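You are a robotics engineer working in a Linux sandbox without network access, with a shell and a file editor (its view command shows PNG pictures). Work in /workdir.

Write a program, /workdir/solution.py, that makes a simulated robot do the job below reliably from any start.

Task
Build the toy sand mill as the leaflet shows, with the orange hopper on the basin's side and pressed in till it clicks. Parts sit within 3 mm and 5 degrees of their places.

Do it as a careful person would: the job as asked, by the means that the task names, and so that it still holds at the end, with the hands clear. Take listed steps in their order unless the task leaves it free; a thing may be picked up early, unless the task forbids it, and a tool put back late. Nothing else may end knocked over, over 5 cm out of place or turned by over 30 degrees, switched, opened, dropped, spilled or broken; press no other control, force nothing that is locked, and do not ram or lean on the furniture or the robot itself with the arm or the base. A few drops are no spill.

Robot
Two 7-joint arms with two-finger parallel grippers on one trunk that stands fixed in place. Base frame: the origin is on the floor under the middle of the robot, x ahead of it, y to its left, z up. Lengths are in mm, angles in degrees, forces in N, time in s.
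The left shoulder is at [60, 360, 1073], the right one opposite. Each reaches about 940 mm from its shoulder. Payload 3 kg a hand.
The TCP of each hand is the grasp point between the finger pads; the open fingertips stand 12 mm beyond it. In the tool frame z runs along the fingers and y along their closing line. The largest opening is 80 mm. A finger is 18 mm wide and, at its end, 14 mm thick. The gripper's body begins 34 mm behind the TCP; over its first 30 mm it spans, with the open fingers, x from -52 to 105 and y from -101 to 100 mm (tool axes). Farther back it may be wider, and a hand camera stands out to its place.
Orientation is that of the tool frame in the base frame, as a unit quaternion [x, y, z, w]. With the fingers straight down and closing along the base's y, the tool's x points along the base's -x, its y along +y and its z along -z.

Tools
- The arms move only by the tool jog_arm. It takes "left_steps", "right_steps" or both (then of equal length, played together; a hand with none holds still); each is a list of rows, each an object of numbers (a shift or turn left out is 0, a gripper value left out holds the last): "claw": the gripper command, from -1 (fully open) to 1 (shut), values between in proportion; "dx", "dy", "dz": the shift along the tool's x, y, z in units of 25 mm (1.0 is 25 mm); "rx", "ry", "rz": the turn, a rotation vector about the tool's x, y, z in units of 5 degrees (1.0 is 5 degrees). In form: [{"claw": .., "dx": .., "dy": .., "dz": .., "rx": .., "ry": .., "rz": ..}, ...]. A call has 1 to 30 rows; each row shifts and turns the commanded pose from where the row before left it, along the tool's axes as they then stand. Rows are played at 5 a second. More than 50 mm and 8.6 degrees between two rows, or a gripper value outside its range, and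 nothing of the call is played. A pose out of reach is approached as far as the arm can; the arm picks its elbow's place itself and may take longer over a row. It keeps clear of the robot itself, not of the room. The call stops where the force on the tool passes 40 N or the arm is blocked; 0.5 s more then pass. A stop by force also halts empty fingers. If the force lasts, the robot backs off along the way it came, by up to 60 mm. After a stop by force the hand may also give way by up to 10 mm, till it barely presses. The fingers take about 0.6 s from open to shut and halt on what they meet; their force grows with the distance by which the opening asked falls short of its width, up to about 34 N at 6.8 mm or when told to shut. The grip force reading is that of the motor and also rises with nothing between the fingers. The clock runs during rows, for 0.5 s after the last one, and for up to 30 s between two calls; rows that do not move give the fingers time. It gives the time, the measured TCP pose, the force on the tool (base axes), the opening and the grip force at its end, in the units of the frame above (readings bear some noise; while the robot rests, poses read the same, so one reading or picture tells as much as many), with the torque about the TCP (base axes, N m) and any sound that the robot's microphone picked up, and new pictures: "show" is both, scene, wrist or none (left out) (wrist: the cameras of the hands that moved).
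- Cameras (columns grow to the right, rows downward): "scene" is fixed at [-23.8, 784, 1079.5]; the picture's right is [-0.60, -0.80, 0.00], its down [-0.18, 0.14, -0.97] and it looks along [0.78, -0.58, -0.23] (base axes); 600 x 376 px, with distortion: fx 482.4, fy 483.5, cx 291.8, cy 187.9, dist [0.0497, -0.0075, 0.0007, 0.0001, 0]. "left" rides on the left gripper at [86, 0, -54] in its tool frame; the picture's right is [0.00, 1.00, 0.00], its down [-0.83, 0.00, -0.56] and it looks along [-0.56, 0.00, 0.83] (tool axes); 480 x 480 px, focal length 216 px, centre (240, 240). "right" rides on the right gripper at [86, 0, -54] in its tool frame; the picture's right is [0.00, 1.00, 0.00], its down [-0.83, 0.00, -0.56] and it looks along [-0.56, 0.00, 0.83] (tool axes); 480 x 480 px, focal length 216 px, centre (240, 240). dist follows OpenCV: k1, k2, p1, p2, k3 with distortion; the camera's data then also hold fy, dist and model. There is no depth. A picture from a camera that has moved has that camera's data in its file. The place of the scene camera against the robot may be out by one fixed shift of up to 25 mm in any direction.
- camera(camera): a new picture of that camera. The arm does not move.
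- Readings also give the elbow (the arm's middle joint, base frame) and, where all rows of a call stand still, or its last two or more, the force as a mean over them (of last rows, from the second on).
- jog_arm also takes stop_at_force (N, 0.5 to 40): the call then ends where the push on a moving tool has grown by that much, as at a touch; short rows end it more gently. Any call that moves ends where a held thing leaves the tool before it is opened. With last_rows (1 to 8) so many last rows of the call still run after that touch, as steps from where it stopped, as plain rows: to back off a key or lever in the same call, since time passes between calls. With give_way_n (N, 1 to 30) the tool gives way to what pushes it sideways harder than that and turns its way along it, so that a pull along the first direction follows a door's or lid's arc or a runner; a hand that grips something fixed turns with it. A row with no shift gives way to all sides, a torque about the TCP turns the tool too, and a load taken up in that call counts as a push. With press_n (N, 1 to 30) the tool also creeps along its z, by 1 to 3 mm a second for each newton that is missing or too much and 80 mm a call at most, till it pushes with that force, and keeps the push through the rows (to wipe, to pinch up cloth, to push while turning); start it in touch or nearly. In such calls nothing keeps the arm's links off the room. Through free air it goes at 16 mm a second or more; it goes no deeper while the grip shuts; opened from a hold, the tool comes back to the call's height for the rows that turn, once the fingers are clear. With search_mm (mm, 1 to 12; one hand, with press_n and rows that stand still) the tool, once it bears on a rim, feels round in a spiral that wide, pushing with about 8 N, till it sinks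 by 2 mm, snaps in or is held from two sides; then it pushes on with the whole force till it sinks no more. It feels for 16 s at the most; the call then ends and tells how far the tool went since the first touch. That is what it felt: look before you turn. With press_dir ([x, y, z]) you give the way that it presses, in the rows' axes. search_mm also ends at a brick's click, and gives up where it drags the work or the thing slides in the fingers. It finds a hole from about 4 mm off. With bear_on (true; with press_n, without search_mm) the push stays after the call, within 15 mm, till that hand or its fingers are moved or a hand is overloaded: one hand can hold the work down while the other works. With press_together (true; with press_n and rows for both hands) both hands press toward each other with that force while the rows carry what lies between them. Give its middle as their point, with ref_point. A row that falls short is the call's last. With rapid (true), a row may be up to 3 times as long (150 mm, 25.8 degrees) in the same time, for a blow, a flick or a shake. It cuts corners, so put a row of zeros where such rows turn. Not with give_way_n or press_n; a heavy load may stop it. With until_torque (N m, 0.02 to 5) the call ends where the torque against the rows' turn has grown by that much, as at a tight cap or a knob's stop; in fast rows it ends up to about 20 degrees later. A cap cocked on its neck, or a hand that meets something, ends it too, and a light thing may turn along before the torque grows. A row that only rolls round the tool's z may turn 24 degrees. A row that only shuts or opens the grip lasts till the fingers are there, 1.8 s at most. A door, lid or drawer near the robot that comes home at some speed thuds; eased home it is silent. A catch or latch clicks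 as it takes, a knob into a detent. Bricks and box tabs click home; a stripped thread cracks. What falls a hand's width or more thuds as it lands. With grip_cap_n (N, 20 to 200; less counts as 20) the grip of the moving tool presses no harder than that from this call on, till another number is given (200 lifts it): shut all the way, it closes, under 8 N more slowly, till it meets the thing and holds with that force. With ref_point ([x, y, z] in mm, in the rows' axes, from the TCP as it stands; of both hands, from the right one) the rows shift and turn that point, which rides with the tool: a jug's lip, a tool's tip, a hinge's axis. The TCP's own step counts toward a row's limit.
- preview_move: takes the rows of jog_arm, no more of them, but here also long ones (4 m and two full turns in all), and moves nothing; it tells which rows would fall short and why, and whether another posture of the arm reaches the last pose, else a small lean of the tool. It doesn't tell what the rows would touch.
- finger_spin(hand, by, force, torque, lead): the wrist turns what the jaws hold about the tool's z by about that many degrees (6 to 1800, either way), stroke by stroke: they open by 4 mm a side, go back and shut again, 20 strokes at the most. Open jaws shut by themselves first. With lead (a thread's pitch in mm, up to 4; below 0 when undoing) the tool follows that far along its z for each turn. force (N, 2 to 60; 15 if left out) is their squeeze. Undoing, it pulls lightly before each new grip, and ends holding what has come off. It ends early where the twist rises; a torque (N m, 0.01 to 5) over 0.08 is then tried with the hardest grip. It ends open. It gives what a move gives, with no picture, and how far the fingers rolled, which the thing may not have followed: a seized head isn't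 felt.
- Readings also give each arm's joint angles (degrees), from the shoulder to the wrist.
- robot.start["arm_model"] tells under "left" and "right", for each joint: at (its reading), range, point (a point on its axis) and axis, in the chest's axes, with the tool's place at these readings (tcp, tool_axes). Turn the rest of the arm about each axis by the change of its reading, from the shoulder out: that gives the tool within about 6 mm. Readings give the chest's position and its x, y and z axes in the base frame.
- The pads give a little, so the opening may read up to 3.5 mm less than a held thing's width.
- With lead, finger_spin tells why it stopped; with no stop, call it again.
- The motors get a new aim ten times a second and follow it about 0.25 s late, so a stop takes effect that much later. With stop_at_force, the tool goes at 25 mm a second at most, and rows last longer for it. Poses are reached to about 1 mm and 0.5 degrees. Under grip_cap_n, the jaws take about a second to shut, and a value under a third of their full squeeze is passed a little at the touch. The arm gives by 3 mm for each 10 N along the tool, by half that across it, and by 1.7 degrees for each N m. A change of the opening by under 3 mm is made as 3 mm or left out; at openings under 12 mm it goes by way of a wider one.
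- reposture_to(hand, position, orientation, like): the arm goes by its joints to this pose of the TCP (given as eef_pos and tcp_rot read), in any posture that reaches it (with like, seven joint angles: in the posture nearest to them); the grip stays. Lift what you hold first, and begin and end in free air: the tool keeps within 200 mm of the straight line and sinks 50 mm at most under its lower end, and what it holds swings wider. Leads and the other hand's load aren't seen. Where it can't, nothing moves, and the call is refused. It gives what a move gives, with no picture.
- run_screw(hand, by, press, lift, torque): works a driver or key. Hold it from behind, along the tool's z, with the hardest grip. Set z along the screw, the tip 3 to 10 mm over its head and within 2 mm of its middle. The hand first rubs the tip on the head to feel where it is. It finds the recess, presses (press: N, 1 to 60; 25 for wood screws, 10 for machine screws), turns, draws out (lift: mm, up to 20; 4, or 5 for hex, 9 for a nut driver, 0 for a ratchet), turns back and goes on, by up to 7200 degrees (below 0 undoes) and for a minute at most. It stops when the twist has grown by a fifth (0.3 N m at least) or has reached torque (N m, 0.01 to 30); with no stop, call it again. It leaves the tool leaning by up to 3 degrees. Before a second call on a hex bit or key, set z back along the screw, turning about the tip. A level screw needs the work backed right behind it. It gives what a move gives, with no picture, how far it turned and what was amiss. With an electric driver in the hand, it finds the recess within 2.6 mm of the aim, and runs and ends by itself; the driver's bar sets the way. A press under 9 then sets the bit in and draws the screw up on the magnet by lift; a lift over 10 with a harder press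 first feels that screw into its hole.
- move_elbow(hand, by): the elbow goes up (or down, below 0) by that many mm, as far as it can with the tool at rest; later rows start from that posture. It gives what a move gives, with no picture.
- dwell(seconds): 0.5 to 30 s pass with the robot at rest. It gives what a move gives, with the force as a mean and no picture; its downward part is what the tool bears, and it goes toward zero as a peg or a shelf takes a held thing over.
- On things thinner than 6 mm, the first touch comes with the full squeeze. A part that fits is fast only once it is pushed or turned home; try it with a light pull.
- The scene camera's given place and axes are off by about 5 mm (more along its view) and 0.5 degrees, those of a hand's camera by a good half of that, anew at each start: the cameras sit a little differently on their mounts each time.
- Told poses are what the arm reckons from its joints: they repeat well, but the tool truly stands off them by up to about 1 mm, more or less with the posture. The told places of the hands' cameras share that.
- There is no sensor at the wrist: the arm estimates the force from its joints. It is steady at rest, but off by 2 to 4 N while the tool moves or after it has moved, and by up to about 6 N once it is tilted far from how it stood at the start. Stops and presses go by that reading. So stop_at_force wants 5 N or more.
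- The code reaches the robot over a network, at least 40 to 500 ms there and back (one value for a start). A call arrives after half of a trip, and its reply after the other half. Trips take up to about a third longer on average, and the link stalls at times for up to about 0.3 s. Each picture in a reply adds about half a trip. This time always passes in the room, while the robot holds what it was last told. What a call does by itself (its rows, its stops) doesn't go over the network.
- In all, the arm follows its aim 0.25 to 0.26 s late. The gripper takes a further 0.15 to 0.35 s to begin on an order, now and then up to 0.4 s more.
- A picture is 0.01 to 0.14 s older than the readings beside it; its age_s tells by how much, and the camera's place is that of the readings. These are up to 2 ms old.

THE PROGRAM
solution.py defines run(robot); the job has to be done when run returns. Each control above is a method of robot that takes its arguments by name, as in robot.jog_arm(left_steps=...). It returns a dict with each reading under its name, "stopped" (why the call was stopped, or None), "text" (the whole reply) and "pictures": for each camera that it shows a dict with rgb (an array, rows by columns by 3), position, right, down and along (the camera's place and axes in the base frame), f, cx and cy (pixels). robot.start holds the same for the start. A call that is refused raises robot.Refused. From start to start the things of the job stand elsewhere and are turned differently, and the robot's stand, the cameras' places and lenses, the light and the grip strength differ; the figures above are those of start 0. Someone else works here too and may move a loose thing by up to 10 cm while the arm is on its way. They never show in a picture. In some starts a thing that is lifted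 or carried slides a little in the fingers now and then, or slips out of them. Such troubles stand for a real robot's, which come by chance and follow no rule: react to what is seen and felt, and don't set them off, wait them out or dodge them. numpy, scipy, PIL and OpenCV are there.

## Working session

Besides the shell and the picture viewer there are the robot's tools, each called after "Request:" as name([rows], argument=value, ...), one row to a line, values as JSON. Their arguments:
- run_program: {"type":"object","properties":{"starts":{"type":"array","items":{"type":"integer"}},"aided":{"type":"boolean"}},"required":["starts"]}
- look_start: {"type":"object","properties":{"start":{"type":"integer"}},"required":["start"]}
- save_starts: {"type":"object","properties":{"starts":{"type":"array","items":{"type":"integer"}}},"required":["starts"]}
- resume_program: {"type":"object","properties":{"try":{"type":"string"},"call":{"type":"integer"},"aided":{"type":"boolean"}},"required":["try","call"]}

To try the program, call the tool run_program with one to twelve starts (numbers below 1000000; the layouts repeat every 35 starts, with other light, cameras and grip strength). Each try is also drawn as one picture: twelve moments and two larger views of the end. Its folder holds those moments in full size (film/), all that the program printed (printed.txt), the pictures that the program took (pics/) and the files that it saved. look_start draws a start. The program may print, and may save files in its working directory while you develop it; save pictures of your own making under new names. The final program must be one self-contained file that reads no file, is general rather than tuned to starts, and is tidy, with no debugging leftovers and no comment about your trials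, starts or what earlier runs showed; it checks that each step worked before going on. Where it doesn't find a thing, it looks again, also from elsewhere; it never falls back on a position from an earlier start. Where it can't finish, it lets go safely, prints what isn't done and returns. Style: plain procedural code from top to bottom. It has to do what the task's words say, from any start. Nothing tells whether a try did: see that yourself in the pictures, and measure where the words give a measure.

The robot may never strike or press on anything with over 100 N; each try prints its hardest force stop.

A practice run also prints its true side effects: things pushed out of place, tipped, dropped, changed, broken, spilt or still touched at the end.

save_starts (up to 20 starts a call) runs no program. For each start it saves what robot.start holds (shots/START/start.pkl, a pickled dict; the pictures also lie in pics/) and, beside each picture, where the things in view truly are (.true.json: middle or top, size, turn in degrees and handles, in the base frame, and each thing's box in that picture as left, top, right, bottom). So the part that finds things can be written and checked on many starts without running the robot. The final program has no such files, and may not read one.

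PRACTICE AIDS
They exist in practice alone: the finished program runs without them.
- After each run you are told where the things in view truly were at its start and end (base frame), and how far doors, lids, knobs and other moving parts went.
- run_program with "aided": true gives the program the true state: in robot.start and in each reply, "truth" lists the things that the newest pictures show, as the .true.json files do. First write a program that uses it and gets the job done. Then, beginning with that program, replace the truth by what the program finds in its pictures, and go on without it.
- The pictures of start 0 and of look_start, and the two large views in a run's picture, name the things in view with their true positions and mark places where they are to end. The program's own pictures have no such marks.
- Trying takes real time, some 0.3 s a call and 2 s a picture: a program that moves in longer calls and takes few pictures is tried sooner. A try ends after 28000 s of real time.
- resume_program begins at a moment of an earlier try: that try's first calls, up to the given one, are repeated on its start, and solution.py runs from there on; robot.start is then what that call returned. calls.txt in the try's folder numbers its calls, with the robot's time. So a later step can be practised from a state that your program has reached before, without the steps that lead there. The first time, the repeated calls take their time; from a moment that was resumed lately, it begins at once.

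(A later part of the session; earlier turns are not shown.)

```bash
cd /workdir && ls src dev runs && wc -l src/*.py && cat src/00_head.py src/10_shapes.py
```

```text
dev:
b.sh
basic.py
cal.pkl
dim.json
dim_out.json
ed.py
events.py
exp_probe.py
fing.py
fitdims.py
hop.py
leaf.py
lg.sh
mont.py
off.py
q.py
rect.py
reg.py
reg2.py
reg2s.py
rv.py
shapes_param.py
survey_test.py
t1.py
t14.py
t_br.py
t_plan.py
t_resc.py
t_show.py
t_survey.py
vis0.py
wrap.py

runs:
003_start4
004_start7
005_start7
006_start11
006_start4
006_start6
007_start23
008_start0
008_start1
008_start10
008_start11
008_start2
008_start3
008_start4
008_start5
008_start6
008_start7
008_start8
008_start9
009_start4
009_start7
010_start0
010_start1
010_start14
010_start2
011_start10
011_start11
011_start12
011_start3
011_start5
011_start6
011_start8
011_start9
012_start14

src:
00_head.py
10_shapes.py
20_vision.py
30_find.py
40_arm.py
50_plan.py
60_task.py
  104 src/00_head.py
  236 src/10_shapes.py
  309 src/20_vision.py
  138 src/30_find.py
  120 src/40_arm.py
  200 src/50_plan.py
  435 src/60_task.py
 1542 total
"""Builds the toy sand mill in the order of its leaflet.

The parts are found by fitting shape models to the hand cameras' pictures. Each one is gripped,
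measured in the fingers, lined up over its place, pushed home and checked before the next one.
Lengths are in mm; a pose is a 4 x 4 matrix in the robot's base frame unless said otherwise.
"""
import functools
import itertools

import cv2
import numpy as np
from scipy.spatial import ConvexHull
from scipy.spatial.transform import Rotation

HANDS = ("left", "right")
SIDE = {"left": 1, "right": -1}
OTHER = {"left": "right", "right": "left"}
UP = np.array([0.0, 0.0, 1.0])


class Setback(Exception):
    """A step did not work and has to be begun again."""


def require(condition, trouble):
    if not condition:
        raise Setback(trouble)


# ---------------------------------------------------------------- poses

def shift(x=0.0, y=0.0, z=0.0):
    pose = np.eye(4)
    pose[:3, 3] = x, y, z
    return pose


def turn(axis, degrees):
    i, j = {"x": (1, 2), "y": (2, 0), "z": (0, 1)}[axis]
    c, s = np.cos(np.radians(degrees)), np.sin(np.radians(degrees))
    pose = np.eye(4)
    pose[i, i], pose[i, j], pose[j, i], pose[j, j] = c, -s, s, c
    return pose


def twist(vector):
    """The pose of a shift followed by a rotation vector in radians."""
    pose = shift(*vector[:3])
    pose[:3, :3] = cv2.Rodrigues(np.array(vector[3:], float))[0]
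    return pose


def inverse(pose):
    result = np.eye(4)
    result[:3, :3] = pose[:3, :3].T
    result[:3, 3] = -pose[:3, :3].T @ pose[:3, 3]
    return result


def carry(pose, points):
    return np.asarray(points, float) @ pose[:3, :3].T + pose[:3, 3]


def rotvec(pose):
    return Rotation.from_matrix(pose[:3, :3]).as_rotvec()


def norm(vectors):
    return np.linalg.norm(vectors, axis=-1)


def unit(vectors):
    return vectors / (norm(vectors)[..., None] + 1e-9)


def bearing(vector):
    return float(np.degrees(np.arctan2(vector[1], vector[0])))


def angle_between(a, b):
    return float(np.degrees(np.arccos(np.clip(a @ b, -1, 1))))


def gap(a, b):
    """The distance and the angle in degrees between two poses."""
    cosine = (np.sum(a[:3, :3] * b[:3, :3]) - 1) / 2
    return float(norm(a[:3, 3] - b[:3, 3])), float(np.degrees(np.arccos(np.clip(cosine, -1, 1))))


def blend(a, b, share):
    pose = a @ twist([0, 0, 0, *(share * rotvec(inverse(a) @ b))])
    pose[:3, 3] = a[:3, 3] + share * (b[:3, 3] - a[:3, 3])
    return pose


def raised(pose, by):
    return shift(z=by) @ pose


def hand_pose(position, yaw, lean=0.0):
    """Fingers down and the camera looking along yaw; lean swings the fingertips that way."""
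    return shift(*position) @ turn("z", yaw) @ turn("y", 180 - lean)


# ---------------------------------------------------------------- shapes

# A colour's lowest and highest hue and its least saturation.
HUES = {"red": (-8, 8, 0.5), "orange": (6, 29, 0.55), "yellow": (33, 58, 0.43), "lime": (59, 82, 0.4),
        "green": (105, 155, 0.36), "blue": (200, 235, 0.4), "purple": (250, 292, 0.33),
        "pink": (-45, -9, 0.3)}
COLOURS = [*HUES, "black", "white", "bright"]
BLACK, WHITE, BRIGHT = range(len(HUES), len(COLOURS))

NAMES = {"base": "yellow base", "blue": "blue frame", "green": "green frame", "wheel": "paddle wheel",
         "bridge": "white bridge", "hopper": "orange hopper", "strainer": "purple strainer", "flag": "flag",
         "ball": "tennis ball", "leaflet": "leaflet"}

PEG_X, PEG_Y = 16, 29
FRAME_HEIGHT = {"blue": 60, "green": 84}
PLATE_TOP = 14
BLUE_TOP = PLATE_TOP + FRAME_HEIGHT["blue"]
GREEN_TOP = BLUE_TOP + FRAME_HEIGHT["green"]
BRIDGE_TOP = GREEN_TOP + 52
HOPPER_X, FLAG_X = 22, -34

# The leaflet's steps: a part, what bears it, and its place in the base's frame, which lies amid
# the base's pegs with x toward the basin.
STEPS = [("blue", "base", shift(0, PEG_Y, PLATE_TOP)),
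         ("blue", "base", shift(0, -PEG_Y, PLATE_TOP)),
         ("wheel", "blue", shift(0, 0, BLUE_TOP - 8)),
         ("green", "blue", shift(0, PEG_Y, BLUE_TOP)),
         ("green", "blue", shift(0, -PEG_Y, BLUE_TOP)),
         ("wheel", "green", shift(0, 0, GREEN_TOP - 8)),
         ("bridge", "green", shift(0, 0, GREEN_TOP)),
         ("hopper", "bridge", shift(HOPPER_X, 0, BRIDGE_TOP - 13)),
         ("strainer", "hopper", shift(HOPPER_X, 0, BRIDGE_TOP + 31)),
         ("flag", "bridge", shift(FLAG_X, 0, BRIDGE_TOP - 11))]

# The leaflet's sheet and its coloured drawings: colour, to the left of the middle, up the sheet, radius.
SHEET = turn("y", 28.5)
DRAWINGS = [("yellow", 170, 222, 9), ("yellow", 130, 217, 9), ("blue", 57, 234, 9), ("red", -50, 230, 9),
            ("green", -144, 240, 7), ("red", 151, 141, 10), ("orange", -50, 149, 8),
            ("purple", -150, 142, 8), ("purple", -120, 51, 16), ("yellow", -160, 35, 14),
            ("yellow", -160, 67, 14)]


def box(x0, x1, y0, y1, z0, z1):
    return np.array(list(itertools.product((x0, x1), (y0, y1), (z0, z1))), float)


def ring(radius, z, x=0.0, y=0.0, count=24):
    angles = (np.arange(count) + 0.5) * 2 * np.pi / count
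    return np.c_[x + radius * np.cos(angles), y + radius * np.sin(angles), np.full(count, float(z))]


def lathe(profile, x=0.0, y=0.0, count=24):
    return np.vstack([ring(radius, z, x, y, count) for radius, z in profile])


def peg(x, y, z):
    return lathe([(3.9, z), (3.9, z + 10.3), (3.2, z + 11)], x, y, 12)


def basin_outline(inset, z):
    arcs = ring(11.3 - inset, z, count=20)
    return arcs + np.sign(arcs) * [27.4, 38.5, 0] + [76.1, 0, 0]


def slab(outline, half):
    return np.array([(x, y, z) for x, z in outline for y in (-half, half)], float)


def pieces(kind):
    """A thing as coloured convex pieces, each given by its corners, and the rims of its hollows."""
    if kind == "base":
        basin = np.vstack([basin_outline(0, 18.3), basin_outline(2, 0.5)])
        pegs = [peg(x, y, 13.5) for x in (-PEG_X, PEG_X) for y in (-PEG_Y, PEG_Y)]
        solids = [box(-51.5, 39.2, -49.6, 49.6, 0.5, 13.5), basin, *pegs]
        return [("yellow", solid) for solid in solids], [basin_outline(2.5, 18.3)]
    if kind in FRAME_HEIGHT:
        top = FRAME_HEIGHT[kind] - 0.3
        slot = top - 11.6
        post = slab([(4.4, slot), (25.7, slot), (25.7, top), (5.5, top), (4.4, top - 1.2)], 7.7)
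        solids = [box(-25.7, 25.7, -7.7, 7.7, 0.5, slot), post, post * [-1, 1, 1],
                  peg(-PEG_X, 0, top), peg(PEG_X, 0, top)]
        return [(kind, solid) for solid in solids], []
    if kind == "wheel":
        solids = [carry(turn("y", a), box(-37.6, 37.6, -17.4, 17.4, -1.2, 1.2)) for a in (0, 60, 120)]
        for side in (turn("x", 90), turn("x", -90)):
            solids.append(carry(side, lathe([(27, 14.8), (27, 17.9)])))
            solids.append(carry(side, lathe([(5.8, 17.9), (5.8, 20.2)], count=12)))
        axle = carry(turn("x", 90), lathe([(3.7, -35.3), (3.7, 35.3)], count=12))
        return [("red", solid) for solid in solids] + [("white", axle)], []
    if kind == "bridge":
        leg = box(-26, 26, 21, 37, 0.5, 51.7)
        solids = [box(-52, 46, -21, 21, 38.1, 51.7), leg, leg * [1, -1, 1]]
        return [("white", solid) for solid in solids], [ring(12.5, 51.7, HOPPER_X), ring(10.4, 51.7, FLAG_X)]
    if kind == "hopper":
        solids = [lathe([(11.5, 0.5), (11.5, 12.2)]), lathe([(15.1, 12.2), (28.6, 37.7), (28.9, 54)], count=36)]
        return [("orange", solid) for solid in solids], [ring(25.8, 54, count=36)]
    if kind == "strainer":
        solids = [lathe([(24.7, 0.5), (24.7, 10.5)]), lathe([(28.8, 10.5), (28.8, 12.7)], count=36),
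                  lathe([(7.1, 12.7), (7.1, 32), (5.5, 33.6)], count=16)]
        return [("purple", solid) for solid in solids], [ring(21.9, 12.7, count=36)]
    if kind == "flag":
        return [("black", lathe([(9.7, 0.5), (9.7, 24.8)], count=20)),
                ("black", lathe([(2.3, 24.8), (2.3, 85.2)], count=12)),
                ("pink", slab([(0, 61.3), (0, 84.5), (25.7, 72.9)], 1))], []
    if kind == "ball":
        arc = np.radians(np.arange(-75, 76, 25))
        return [("lime", lathe(zip(33 * np.cos(arc), 37 + 33 * np.sin(arc))))], []
    spots = [(colour, carry(SHEET @ shift(0, y, z) @ turn("y", -90), lathe([(r, 0), (r, 1)], count=8)))
             for colour, y, z, r in DRAWINGS]
    return [("white", carry(SHEET, box(0, 3, -210, 210, 0, 302))), *spots], []


def depth_in(planes, points):
    """How far points lie inside the nearest of some convex pieces; below zero outside them all."""
    return np.max([-(points @ p[:, :3].T + p[:, 3]).max(axis=1) for p in planes]
                  + [np.full(len(points), -np.inf)], axis=0)


def thinned(points, cell):
    return np.unique(np.round(points / cell), axis=0, return_index=True)[1]


def edge_rows(a, b, face_a, face_b, sharp, colour):
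    count = max(1, round(norm(b - a) / 2.5))
    return [[*(a + (k + 0.5) / count * (b - a)), *unit(b - a), *face_a, *face_b, sharp, colour]
            for k in range(count)]


@functools.cache
def shape(kind):
    """A thing's bounding planes, points along its edges and points on its skin."""
    solids, rims = pieces(kind)
    hulls = [ConvexHull(corners) for _, corners in solids]
    planes = [hull.equations[thinned(hull.equations, 0.001)] for hull in hulls]
    random = np.random.default_rng(0)
    edges, skin = [], []
    for k, hull in enumerate(hulls):
        colour, normals, others = COLOURS.index(solids[k][0]), hull.equations[:, :3], planes[:k] + planes[k + 1:]
        lines, dots = [], []
        for i, triangle in enumerate(hull.points[hull.simplices]):
            for opposite, j in enumerate(hull.neighbors[i]):
                if j > i and normals[i] @ normals[j] < 0.9999:
                    a, b = np.delete(triangle, opposite, axis=0)
                    lines += edge_rows(a, b, normals[i], normals[j], normals[i] @ normals[j] < 0.5, colour)
            area = norm(np.cross(*(triangle[1:] - triangle[0]))) / 2
            count = 1 + int(area / (40 if area > 1e4 else 3))
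            dots += [[*p, *normals[i], colour] for p in random.dirichlet(np.ones(3), count) @ triangle]
        lines, dots = np.array(lines), np.array(dots)
        edges += list(lines[depth_in(others, lines[:, :3]) < -0.3])
        skin += list(dots[depth_in(others, dots[:, :3]) < -0.3])
    for rim in rims:
        for a, b in zip(rim, np.roll(rim, 1, axis=0)):
            edges += edge_rows(a, b, UP, UP, True, COLOURS.index(solids[0][0]))
    edges, skin = np.array(edges), random.permutation(np.array(skin))
    skin = skin[thinned(skin[:, :3], 3.5)]
    if kind == "hopper":
        skin = skin[(skin[:, 5] < 0.9) | (norm(skin[:, :2]) > 26)]
    corners = np.vstack([hull.points for hull in hulls])
    cloud = np.vstack([corners, edges[:, :3], skin[:, :3]])
    middle = (corners.min(axis=0) + corners.max(axis=0)) / 2
    return {"pieces": planes, "planes": np.vstack(planes), "first": np.cumsum([0, *map(len, planes[:-1])]),
            "edge": edges[:, :3], "along": edges[:, 3:6], "face_a": edges[:, 6:9], "face_b": edges[:, 9:12],
            "sharp": edges[:, 12] > 0, "edge_colour": edges[:, 13].astype(int),
            "skin": skin[:, :3], "normal": skin[:, 3:6], "skin_colour": skin[:, 6].astype(int),
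            "cloud": cloud[thinned(cloud, 12 if kind == "leaflet" else 6)], "corners": corners,
            "middle": middle, "half": np.ptp(corners, axis=0) / 2, "radius": norm(corners - middle).max()}


def middle_of(thing):
    return carry(thing["pose"], shape(thing["kind"])["middle"])


def lowest(kind, pose):
    return carry(pose, shape(kind)["corners"])[:, 2].min() - 0.5


def tilted_onto(down):
    """The smallest turn that brings a direction straight down."""
    axis = np.cross(down, -UP) + [1e-6, 0, 0]
    return twist([0, 0, 0, *(axis / norm(axis) * np.radians(angle_between(down, -UP)))])


@functools.cache
def rests(kind):
    """The different ways in which a part can lie on a table at height zero; upright comes first."""
    if kind in ("leaflet", "ball", "base"):
        return [np.eye(4)]
    corners, centre = shape(kind)["corners"], shape(kind)["skin"].mean(axis=0)
    faces = ConvexHull(corners).equations
    feet = centre - faces[:, :3] * (faces[:, :3] @ centre + faces[:, 3])[:, None]
    found, profiles = [], []
    for down in [-UP, *faces[depth_in([faces], feet) > -0.05, :3]]:
        pose = tilted_onto(down)
        pose = raised(pose, -lowest(kind, pose))
        profile = np.percentile(carry(pose, corners)[:, 2], range(0, 101, 10))
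        profile = np.r_[profile, 10 * down[1] * (kind in ("bridge", "flag"))]
        if all(np.abs(profile - other).max() > 3 for other in profiles):
            found.append(pose)
            profiles.append(profile)
    return found


@functools.cache
def symmetries(kind):
    """The turns that leave a part looking the same."""
    if kind in ("hopper", "strainer"):
        return [turn("z", a) for a in range(0, 360, 15)]
    if kind == "wheel":
        return [turn("z", a) @ turn("y", b) for a in (0, 180) for b in range(0, 360, 60)]
    return [np.eye(4), turn("z", 180)] if kind in FRAME_HEIGHT else [np.eye(4)]


def nearest_twin(kind, pose, like):
    """Of the poses that look the same as the given one, the one that is turned most like another."""
    if kind in ("hopper", "strainer"):
        turned = inverse(pose) @ like
        return pose @ turn("z", bearing([turned[0, 0] + turned[1, 1], turned[1, 0] - turned[0, 1]]))
    return min((pose @ twin for twin in symmetries(kind)), key=lambda twin: gap(twin, like)[1])


def upward_axis(thing):
    """Where a thing's top points; a wheel's top is between its highest paddles."""
    return max(((thing["pose"] @ twin)[:3, 2] for twin in symmetries(thing["kind"])), key=lambda axis: axis[2])


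@functools.cache
def tumbles(kind):
    """A spread of the ways in which a part may lean on other things or lie on them."""
    downs = []
    for down in unit(np.random.default_rng(0).normal(size=(400, 3))):
        twins = np.array(symmetries(kind))[:, :3, :3] @ down
        if all((twins @ other).max() < 0.93 for other in downs):
            downs.append(down)
    return [raised(pose, lift - lowest(kind, pose)) for pose in map(tilted_onto, downs) for lift in (2, 16)]
```

```bash
cd /workdir && cat src/20_vision.py src/30_find.py
```

```text
# ---------------------------------------------------------------- pictures

# Points on the black pad's outline, y counted from the pad's face, each with its outward direction.
PAD_MARKS = np.array([(9, y, 8.95, 0, 0, 1) for y in (2.5, 4.5, 6.5)]
                     + [(9, 9.2, z, 0, 1, 0) for z in (-2, 1, 4, 6)]
                     + [(x, 8.47, -5.6, 0, 1, 0) for x in (6, 2, -2, -6)]
                     + [(-9, y, -5.45, 0, 0, -1) for y in (2.5, 4.5, 6.5)])
FINGER_OUTLINE = [box(-10, 10, -2, 15, -7, 11),
                  np.vstack([box(-10, 10, 7, 17, -6, -5), box(-12, 12, 16, 34, -32, -30)]),
                  box(-14, 14, 8, 50, -40, -24)]


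def nominal_mount(hand):
    """The camera's pose in the tool frame, as the robot reckons it."""
    return shift(86, -SIDE[hand], -54) @ turn("y", -34.2) @ turn("z", 90)


def ramp(values, middle, half):
    return np.clip(0.5 + (values - middle) / (2 * half), 0, 1)


def colour_maps(rgb):
    """For each of the colours, how surely each pixel has it, from 0 to 255."""
    hue, saturation, value = cv2.split(cv2.cvtColor(rgb, cv2.COLOR_RGB2HSV))
    chroma = saturation * value
    maps = []
    for low, high, least in HUES.values():
        off = np.abs((hue - (low + high) / 2 + 180) % 360 - 180)
        maps.append((1 - ramp(off, (high - low) / 2, 2)) * ramp(chroma / (value + 6), least, 0.1))
    plain = 1 - np.max(maps, axis=0)
    level = float(np.percentile(value[:300], 65))
    dark = 1 - ramp(value, 0.38 * level, 0.1 * level)
    ground = np.where((plain > 0.5) & (dark < 0.5), value, level).clip(0, 255).astype(np.uint8)
    ground = cv2.resize(cv2.medianBlur(ground[::6, ::6].copy(), 27), value.shape[::-1])
    bright = ramp(value / (ground + 1.0), 1.12, 0.07) * (1 - ramp(saturation, 0.17, 0.05))
    maps += [dark * (1 - ramp(chroma, 20, 6)), plain * (1 - dark), bright]
    return (np.array(maps) * 255).astype(np.uint8)


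def project(view, points):
    seen = carry(inverse(view["camera"]), points)
    return seen[..., :2] / np.maximum(seen[..., 2:], 1) * view["f"] + view["centre"]


def sample(image, pixels):
    if not len(pixels):
        return np.zeros(pixels.shape[:-1] + image.shape[2:])
    grid = pixels.astype(np.float32).reshape(len(pixels), -1, 2).clip(-9, 9999)
    values = cv2.remap(image, grid, None, cv2.INTER_LINEAR, borderMode=cv2.BORDER_REPLICATE)
    return values.reshape(pixels.shape[:-1] + image.shape[2:])


def mount_view(view, mount):
    """Places a view's camera and masks what its own hand covers."""
    view["camera"] = view["tool"] @ mount
    free = np.zeros(view["rgb"].shape[:2], np.uint8)
    free[3:int(project(view, carry(view["tool"], [0, 0, -24]))[1]), 3:-3] = 255
    for side, corners in itertools.product((1, -1), FINGER_OUTLINE):
        pixels = project(view, carry(view["tool"], (corners + [0, view["width"] / 2, 0]) * [1, side, 1]))
        cv2.fillConvexPoly(free, cv2.convexHull(pixels.round().astype(np.int32)), 0)
    view["free"] = free


def make_view(world, hand, picture):
    told = shift(*picture["position"])
    told[:3, :3] = Rotation.from_matrix(np.c_[picture["right"], picture["down"], picture["along"]]).as_matrix()
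    rgb = cv2.GaussianBlur((picture["rgb"] / world["cast"][hand]).astype(np.float32), (0, 0), 0.7)
    view = {"hand": hand, "tool": told @ inverse(nominal_mount(hand)), "width": world["reading"][hand + "_width"],
            "rgb": rgb, "maps": colour_maps(rgb), "f": picture["f"],
            "centre": np.array([picture["cx"], picture["cy"]]) - 0.5}
    mount_view(view, world["mount"][hand])
    return view


def look(world, hand):
    view = make_view(world, hand, world["robot"].camera(camera=hand)["pictures"][hand])
    if world["held"]:
        world["held"]["pose"] = view["tool"] @ world["held"]["in_hand"]
    return view


def colour_cast(picture):
    """A camera's colour cast, from the white gripper body at the picture's foot."""
    body = np.median(picture["rgb"][-50:].reshape(-1, 3), axis=0) * [1.02, 1, 0.97]
    return body / body.mean()


# ---------------------------------------------------------------- fitting shapes to pictures

def first_hit(thing, eye, points):
    """Where the rays from the eye through the points enter a thing: 1 at the point, infinite for a miss."""
    form, back = shape(thing["kind"]), inverse(thing["pose"])
    eye = carry(back, eye)
    rays = carry(back, points) - eye
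    hit = np.full(len(rays), np.inf)
    to_middle = form["middle"] - eye
    near = to_middle @ to_middle - (unit(rays) @ to_middle) ** 2 < form["radius"] ** 2
    if near.any():
        normals = form["planes"][:, :3]
        rate = rays[near] @ normals.T + 1e-9
        cross = -(normals @ eye + form["planes"][:, 3] + 0.2) / rate
        enter = np.maximum.reduceat(np.where(rate < 0, cross, 0), form["first"], axis=1)
        leave = np.minimum.reduceat(np.where(rate > 0, cross, np.inf), form["first"], axis=1)
        hit[near] = np.where(enter < leave, enter, np.inf).min(axis=1)
    return hit


def in_sight(world, view, thing, points):
    """Which of a thing's points are in the picture and hidden by nothing."""
    seen = sample(view["free"], project(view, points)) > 250
    for other in [thing, *others_than(world, thing)]:
        if seen.any():
            seen[seen] = first_hit(other, view["camera"][:3, 3], points[seen]) > 0.995
    return seen


def others_than(world, *things):
    return [other for other in world["things"]
            if not other["lost"] and all(other is not thing for thing in things)]


def visible_edges(world, view, thing):
    """A thing's edge points in sight: place, pixel, outward normal, colour, and whether on its outline."""
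    form, pose, eye = shape(thing["kind"]), thing["pose"], view["camera"][:3, 3]
    to_eye = unit(carry(inverse(pose), eye) - form["edge"])
    a, b = np.sum(to_eye * form["face_a"], axis=1), np.sum(to_eye * form["face_b"], axis=1)
    grazed = (a > 0) != (b > 0)
    chosen = np.flatnonzero(grazed | (form["sharp"] & (a > 0.12) & (b > 0.12)))
    chosen = chosen[in_sight(world, view, thing, carry(pose, form["edge"][chosen]))]
    edge = form["edge"][chosen]
    pixels = project(view, carry(pose, edge))
    normals = unit(project(view, carry(pose, edge + 0.2 * form["along"][chosen])) - pixels)[:, ::-1] * [1, -1]
    outward = project(view, carry(pose, edge + 0.2 * (form["face_a"] + form["face_b"])[chosen])) - pixels
    normals *= np.where(np.sum(outward * normals, axis=1) < 0, -1, 1)[:, None]
    misses = [np.isinf(first_hit(thing, eye, carry(view["camera"], np.c_[
        (pixels + aside * normals - view["centre"]) / view["f"], np.ones(len(pixels))]))) for aside in (2, 3, -3)]
    outer = grazed[chosen] & misses[0]
    keep = outer | ~(misses[1] | misses[2])
    return carry(pose, edge[keep]), pixels[keep], normals[keep], form["edge_colour"][chosen[keep]], outer[keep]


def cross_sections(pixels, normals, reach):
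    return pixels[:, None] + np.arange(-reach - 2, reach + 2.1, 0.5)[:, None] * normals[:, None]


def strongest_steps(view, sections, normals, gate, reach):
    """The offset in pixels of the best step in colour along each section, and a weight for it."""
    aside = 0.7 * (normals[:, ::-1] * [1, -1])[:, None]
    profile = (sample(view["rgb"], sections - aside) + sample(view["rgb"], sections + aside)) / 2
    slope = norm(profile[:, 5:-3] - profile[:, 3:-5])
    peak = np.zeros(slope.shape, bool)
    peak[:, 1:-1] = (slope[:, 1:-1] >= slope[:, :-2]) & (slope[:, 1:-1] > slope[:, 2:])
    offsets = np.arange(-reach, reach + 0.1, 0.5)
    best = np.argmax(np.sqrt(slope) * gate * peak * np.exp(-0.5 * (offsets / reach) ** 2), axis=1)
    rows, best = np.arange(len(best)), best.clip(1, len(offsets) - 2)
    before, at, after = slope[rows, best - 1], slope[rows, best], slope[rows, best + 1]
    fine = np.clip(0.25 * (after - before) / np.maximum(2 * at - before - after, 1e-6), -0.5, 0.5)
    return offsets[best] + fine, ramp(at * gate[rows, best] * peak[rows, best], 8, 5)


def match_edges(world, view, thing, reach):
    """Pairs a thing's edge points with the picture's edges up to reach pixels away."""
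    points, pixels, normals, colours, outer = visible_edges(world, view, thing)
    sections = cross_sections(pixels, normals, reach)
    share = np.zeros(sections.shape[:2])
    for colour in np.unique(colours):
        share[colours == colour] = sample(view["maps"][colour], sections[colours == colour]) / 255
    inside, outside = share[:, :-8], share[:, 8:]
    gate = np.where((outer & (colours != WHITE))[:, None], inside * (1.05 - outside), np.maximum(inside, outside))
    gate = gate * (sample(view["free"], sections[:, 4:-4]) > 250)
    offsets, weights = strongest_steps(view, sections, normals, gate, reach)
    return {"points": points, "normals": normals, "offsets": offsets, "weights": weights, "outer": outer}


def match_pads(view, reach):
    marks = np.vstack([(PAD_MARKS + [0, view["width"] / 2, 0, 0, 0, 0]) * [1, side, 1, 1, side, 1]
                       for side in (1, -1)])
    points = carry(view["tool"], marks[:, :3])
    pixels = project(view, points)
    normals = unit(project(view, carry(view["tool"], marks[:, :3] + 0.2 * marks[:, 3:])) - pixels)
    along = np.where(marks[:, 4:5] == 0, [0, 1, 0], np.where(marks[:, :1] == 9, [0, 0, 1], [1, 0, 0]))
    tangents = unit(project(view, carry(view["tool"], marks[:, :3] + 0.2 * along)) - pixels)
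    normals = unit(normals - tangents * np.sum(normals * tangents, axis=1)[:, None])
    sections = cross_sections(pixels, normals, reach)
    light = sample(view["rgb"], sections).mean(axis=2) + 10
    gate = ramp(light[:, 8:] / light[:, :-8], 1.6, 0.4) * (1 - ramp(light[:, :-8], 100, 25))
    offsets, weights = strongest_steps(view, sections, normals, gate, reach)
    return {"points": points, "normals": normals, "offsets": offsets, "weights": weights}


def sensitivity(view, match, frame):
    """How many pixels each matched point moves along its normal for a twist of it in the given frame."""
    seen = carry(inverse(view["camera"]), match["points"])
    depthwise = -np.sum(match["normals"] * seen[:, :2], axis=1) / seen[:, 2]
    slope = np.c_[match["normals"], depthwise] * view["f"] / seen[:, 2:] @ view["camera"][:3, :3].T @ frame[:3, :3]
    return np.c_[slope, np.cross(carry(inverse(frame), match["points"]), slope)]


def improved(twists, slack, terms, reach):
    """One robust least-squares step for twists that are each expected to stay within their slack.

    A term is a match with the rows of the twists that it depends on and its sensitivity to them.
    """
    normal = np.diag(1 / slack.ravel() ** 2)
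    pull = -normal @ twists.ravel()
    for match, rows, slopes in terms:
        columns = (6 * np.array(rows)[:, None] + np.arange(6)).ravel()
        weighted = slopes.T * match["weights"] / (1 + (3 * match["offsets"] / reach) ** 2)
        normal[np.ix_(columns, columns)] += weighted @ slopes
        pull[columns] += weighted @ match["offsets"]
    return twists + np.linalg.solve(normal, pull).reshape(twists.shape)


def slack_of(x, y, z, about_x, about_y, about_z):
    return np.array([x, y, z, *np.radians([about_x, about_y, about_z])])


ON_TABLE = slack_of(10, 10, 0.3, 0.05, 0.05, 15)
LYING = slack_of(10, 10, 1.5, 4, 4, 15)
ANYHOW = slack_of(10, 10, 10, 15, 15, 15)


def fit(world, things, views, slack, reaches=(6, 4, 3, 2, 2), frame=None):
    """Moves things, as one body, onto their edges in the views."""
    frame = shift(*middle_of(things[0])) if frame is None else frame
    before = [inverse(frame) @ thing["pose"] for thing in things]
    motion = np.zeros(6)
    for reach in reaches:
        matches = [(view, match_edges(world, view, thing, reach)) for view in views for thing in things]
        terms = [(match, [0], sensitivity(view, match, frame @ shift(*motion[:3]))) for view, match in matches]
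        motion = improved(motion, slack, terms, reach)
        for thing, pose in zip(things, before):
            thing["pose"] = frame @ twist(motion) @ pose


def calibrate(world, views, reaches):
    """Fits the cameras' mounts to the finger pads and to the parts found so far, and the table's height."""
    things = [thing for thing in others_than(world) if thing["kind"] not in ("leaflet", "ball")]
    slack = np.array([slack_of(3, 3, 3, 0.25, 0.25, 0.25)] * 2 + [slack_of(0.01, 0.01, 15, 1e-4, 1e-4, 1e-4)]
                     + [slack_of(0.35, 0.35, 0.35, 0.06, 0.06, 0.06)] * len(views)
                     + [slack_of(10, 10, 0.1, 0.05, 0.05, 10)] * len(things))
    twists = np.zeros(slack.shape)
    table, frames = world["table"], [shift(*thing["pose"][:3, 3]) for thing in things]
    before = [inverse(frame) @ raised(thing["pose"], table - lowest(thing["kind"], thing["pose"]))
              for frame, thing in zip(frames, things)]
    for k, hand in enumerate(HANDS):
        error = inverse(nominal_mount(hand)) @ world["mount"][hand]
        twists[k] = *error[:3, 3], *rotvec(error)
    for reach in reaches:
        terms = []
        for v, view in enumerate(views, 3):
            k = HANDS.index(view["hand"])
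            mount_view(view, world["mount"][view["hand"]])
            match = match_pads(view, reach)
            terms.append((match, [k], -sensitivity(view, match, view["camera"])))
            view["camera"] = view["tool"] @ twist(twists[v]) @ world["mount"][view["hand"]]
            for t, (thing, frame) in enumerate(zip(things, frames), 3 + len(views)):
                if gap(frame, view["camera"])[0] < 520:
                    match = match_edges(world, view, thing, reach)
                    own = sensitivity(view, match, frame)
                    slopes = np.c_[-sensitivity(view, match, view["camera"]), own,
                                   -sensitivity(view, match, view["tool"]), own]
                    terms.append((match, [k, 2, v, t], slopes))
        twists = improved(twists, slack, terms, reach)
        world["mount"] = {hand: nominal_mount(hand) @ twist(twists[k]) for k, hand in enumerate(HANDS)}
        for motion, thing, frame, pose in zip(twists[3 + len(views):], things, frames, before):
            thing["pose"] = raised(frame @ twist(motion) @ pose, twists[2, 2])
            world["table"] = table + twists[2, 2]
    for view in views:
        mount_view(view, world["mount"][view["hand"]])


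def colour_share(world, view, thing):
    """The pixels of a thing's skin that show its colour, those in sight, and those that face the camera."""
    form, pose = shape(thing["kind"]), thing["pose"]
    to_eye = carry(inverse(pose), view["camera"][:3, 3]) - form["skin"]
    area = np.sum(unit(to_eye) * form["normal"], axis=1).clip(0) * (3 * view["f"] / norm(to_eye)) ** 2
    chosen = np.flatnonzero(area)
    chosen = chosen[in_sight(world, view, thing, carry(pose, form["skin"][chosen]))]
    columns, rows = project(view, carry(pose, form["skin"][chosen])).round().astype(int).T
    return np.array([area[chosen] @ view["maps"][form["skin_colour"][chosen], rows, columns] / 255,
                     area[chosen].sum(), area.sum()])


def likeness(world, things, views):
    """How well the views bear things out, from 0 to 1, by their edges and their colours."""
    coloured, pixels = sum(colour_share(world, view, thing) for view in views for thing in things)
    found, expected = 0.0, 3.0
    for view, thing in itertools.product(views, things):
        match = match_edges(world, view, thing, 3)
        counts = np.where(match["outer"], 1, 0.7 if thing["kind"] == "bridge" else 0.2)
        found += counts @ (match["weights"] * (1 - ramp(np.abs(match["offsets"]), 1.3, 0.6)))
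        expected += counts.sum()
    return found / expected * min(1.0, coloured / (0.7 * pixels + 1))


def best_fit(world, thing, views, guesses, slack, frame):
    """Fits a thing from one guess after another till one convinces, and keeps the best. Returns its likeness."""
    best = -1, None
    for guess in guesses:
        thing["pose"] = guess
        fit(world, [thing], views, slack, (12, 9, 7, 5, 4, 3, 3, 2), frame)
        best = max(best, (likeness(world, [thing], views), thing["pose"]), key=lambda trial: trial[0])
        if best[0] > 0.7:
            break
    thing["pose"] = best[1]
    return best[0]


# ---------------------------------------------------------------- finding things

CELL = 4
WORKSPACE = (280, -720, 1240, 900)
CONVINCING = 0.5


def evidence(views, colour, height, area):
    """A map of a level plane, indexed by x and y: how much the views agree that it has a colour there."""
    size = (int((area[3] - area[1]) / CELL), int((area[2] - area[0]) / CELL))
    plane = np.array([[0, CELL, area[0]], [CELL, 0, area[1]], [0, 0, height], [0, 0, 1]], float)
    x, y = area[0] + CELL * np.arange(size[1])[:, None], area[1] + CELL * np.arange(size[0])
    votes, voters = np.zeros(size[::-1], np.float32), np.full(size[::-1], 0.3, np.float32)
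    for view in views:
        lens = np.array([[view["f"], 0, view["centre"][0]], [0, view["f"], view["centre"][1]], [0, 0, 1]])
        to_pixels = lens @ (inverse(view["camera"]) @ plane)[:3]
        if "tinted" not in view:
            view["tinted"] = view["maps"][:BLACK].max(axis=0)
        own, tinted, free = (
            cv2.warpPerspective(image, to_pixels, size, flags=cv2.WARP_INVERSE_MAP | cv2.INTER_LINEAR)
            / np.float32(255) for image in (view["maps"][colour], view["tinted"], view["free"]))
        eye, along = view["camera"][:3, 3], view["camera"][:3, 2]
        ahead = (x - eye[0]) * along[0] + (y - eye[1]) * along[1] + (height - eye[2]) * along[2]
        free *= (ahead > 40) & (ahead < 750)
        votes += free * own
        voters += free * (1 - 0.7 * np.maximum(tinted - own, 0))
    return votes / voters


@functools.cache
def probes(kind, rest_number):
    """Points that tell a resting thing from its surroundings: place, colour and weight."""
    form, rest, random = shape(kind), rests(kind)[rest_number], np.random.default_rng(0)
    points, normals = carry(rest, form["skin"]), form["normal"] @ rest[:3, :3].T
    colours = form["skin_colour"]
    if kind == "bridge":
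        colours = np.where((normals[:, 2] > 0.5) & (points[:, 2] > 20), BRIGHT, WHITE)
    used = np.unique(colours[colours != WHITE])
    rows = []
    for colour in used:
        own = random.permutation(np.flatnonzero(colours == colour))
        around = points[own] + 9 * normals[own]
        if kind in ("bridge", "leaflet"):
            around = points[own] + 14 * unit(np.cross(normals[own], random.normal(size=(len(own), 3))))
        around = around[(norm(around[:, None] - points[own]).min(axis=1) > 6) & (around[:, 2] > 0)]
        groups = [(points[own] - normals[own], 1.0), (around, -0.8)]
        if kind == "bridge" and rest_number == 0:
            holes = np.vstack([ring(5, 52, x, count=6) for x in (HOPPER_X, FLAG_X)])
            solid = norm(points[own, None] - holes).min(axis=1) > 9
            groups = [(points[own[solid]], 1.5), (around, -0.7), (holes, -0.7)]
        for group, weight in groups:
            group = group[:72 // len(used)]
            rows += [(point, colour, weight / len(group) / len(used)) for point in group]
    return rows


def sweep(world, thing, rest_number, views, area, layers):
    """The best scores and poses for a thing resting somewhere in the area; layers keeps the evidence."""
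    kind, table = thing["kind"], world["table"]
    marks, rest = probes(kind, rest_number), rests(kind)[rest_number]
    points = np.array([point for point, _, _ in marks])
    border = 1 + int(norm(points[:, :2]).max() / CELL)
    maps = []
    for point, colour, weight in marks:
        key = (colour, CELL * round((table + point[2]) / CELL))
        if key not in layers:
            layers[key] = evidence(views, *key, area)
        maps.append(np.pad(layers[key] * np.float32(weight), border))
    rows, columns = np.array(maps[0].shape) - 2 * border
    is_round = kind in ("hopper", "strainer", "ball") and abs(rest[2, 2]) > 0.99
    yaws = [0] if is_round else range(-60, 61, 2) if kind == "leaflet" else range(0, 360, 10)
    scores = np.zeros((len(yaws), rows, columns), np.float32)
    for score, yaw in zip(scores, yaws):
        cells = border + np.round(carry(turn("z", yaw), points)[:, :2] / CELL).astype(int)
        for layer, (i, j) in zip(maps, cells):
            score += layer[i:i + rows, j:j + columns]
    best = []
    for _ in range(40):
        k, i, j = np.unravel_index(scores.argmax(), scores.shape)
        pose = shift(area[0] + CELL * i, area[1] + CELL * j, table) @ turn("z", yaws[k]) @ rest
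        if len(best) < 5 and scores[k, i, j] > 0.08 and not overlaps(world, thing, pose):
            best.append((float(scores[k, i, j]), pose))
        alike = np.abs((np.array(yaws) - yaws[k] + 90) % 180 - 90) < 25
        scores[alike, max(i - 6, 0):i + 7, max(j - 6, 0):j + 7] = -1
    return [(score, pose) for score, pose in best if score > 0.5 * best[0][0]]


def nearest_views(views, thing, count=5):
    middle = middle_of(thing)
    return sorted(views, key=lambda view: norm(view["camera"][:3, 3] - middle)
                  + 1000 * (sample(view["free"], project(view, middle[None]))[0] < 250))[:count]


def overlaps(world, thing, pose):
    """Whether a thing would stand inside another one or behind the leaflet's face."""
    points = carry(pose, shape(thing["kind"])["cloud"])
    for other in others_than(world, thing):
        local = carry(inverse(other["pose"]), points)
        if other["kind"] == "leaflet":
            local = carry(inverse(SHEET), local)
            if np.mean(local[:, 0] > np.where(np.abs(local[:, 1]) < 220, 0, 150)) > 0.15:
                return True
        elif norm(local).min() < 130 and np.mean(depth_in(shape(other["kind"])["pieces"], local) > -2) > 0.3:
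            return True
    return False


def hunt(world, thing, views, area=WORKSPACE, fallen=False):
    """Searches the views for a thing and, where it shows convincingly, sets its pose."""
    kind, last, layers, trials = thing["kind"], thing["pose"], {}, []
    for k in range(len(rests(kind)) if fallen else 1):
        for score, pose in sweep(world, thing, k, views, area, layers):
            if kind == "leaflet":
                trials.append((score, 2 * score, pose))
                continue
            centre = shift(*carry(pose, shape(kind)["middle"]))
            for yaw in (0, 180) if kind in ("bridge", "base") or k > 0 else (0,):
                thing["pose"] = centre @ turn("z", yaw) @ inverse(centre) @ pose
                near = nearest_views(views, thing)
                fit(world, [thing], near, LYING if k else ON_TABLE, (12, 9, 7, 5, 4, 3, 2))
                if not overlaps(world, thing, thing["pose"]):
                    match = likeness(world, [thing], near)
                    trials.append((match + 0.5 * score, match, thing["pose"]))
    _, match, pose = max(trials, key=lambda trial: trial[0], default=(0, 0, last))
    thing["lost"] = match < CONVINCING
    thing["pose"] = last if thing["lost"] else pose
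    return match


def guess_table(views):
    """The table's height to a few millimetres: that at which the views agree best on the mill's base."""
    def agreement(height):
        yellow = evidence(views, COLOURS.index("yellow"), height + PLATE_TOP, WORKSPACE)
        return (cv2.blur(yellow ** 4, (45, 45)) - 0.5 * cv2.blur(yellow, (45, 45))).max()
    top = min(view["camera"][2, 3] for view in views)
    return max(np.arange(top - 480, top - 200, 4), key=agreement)
```

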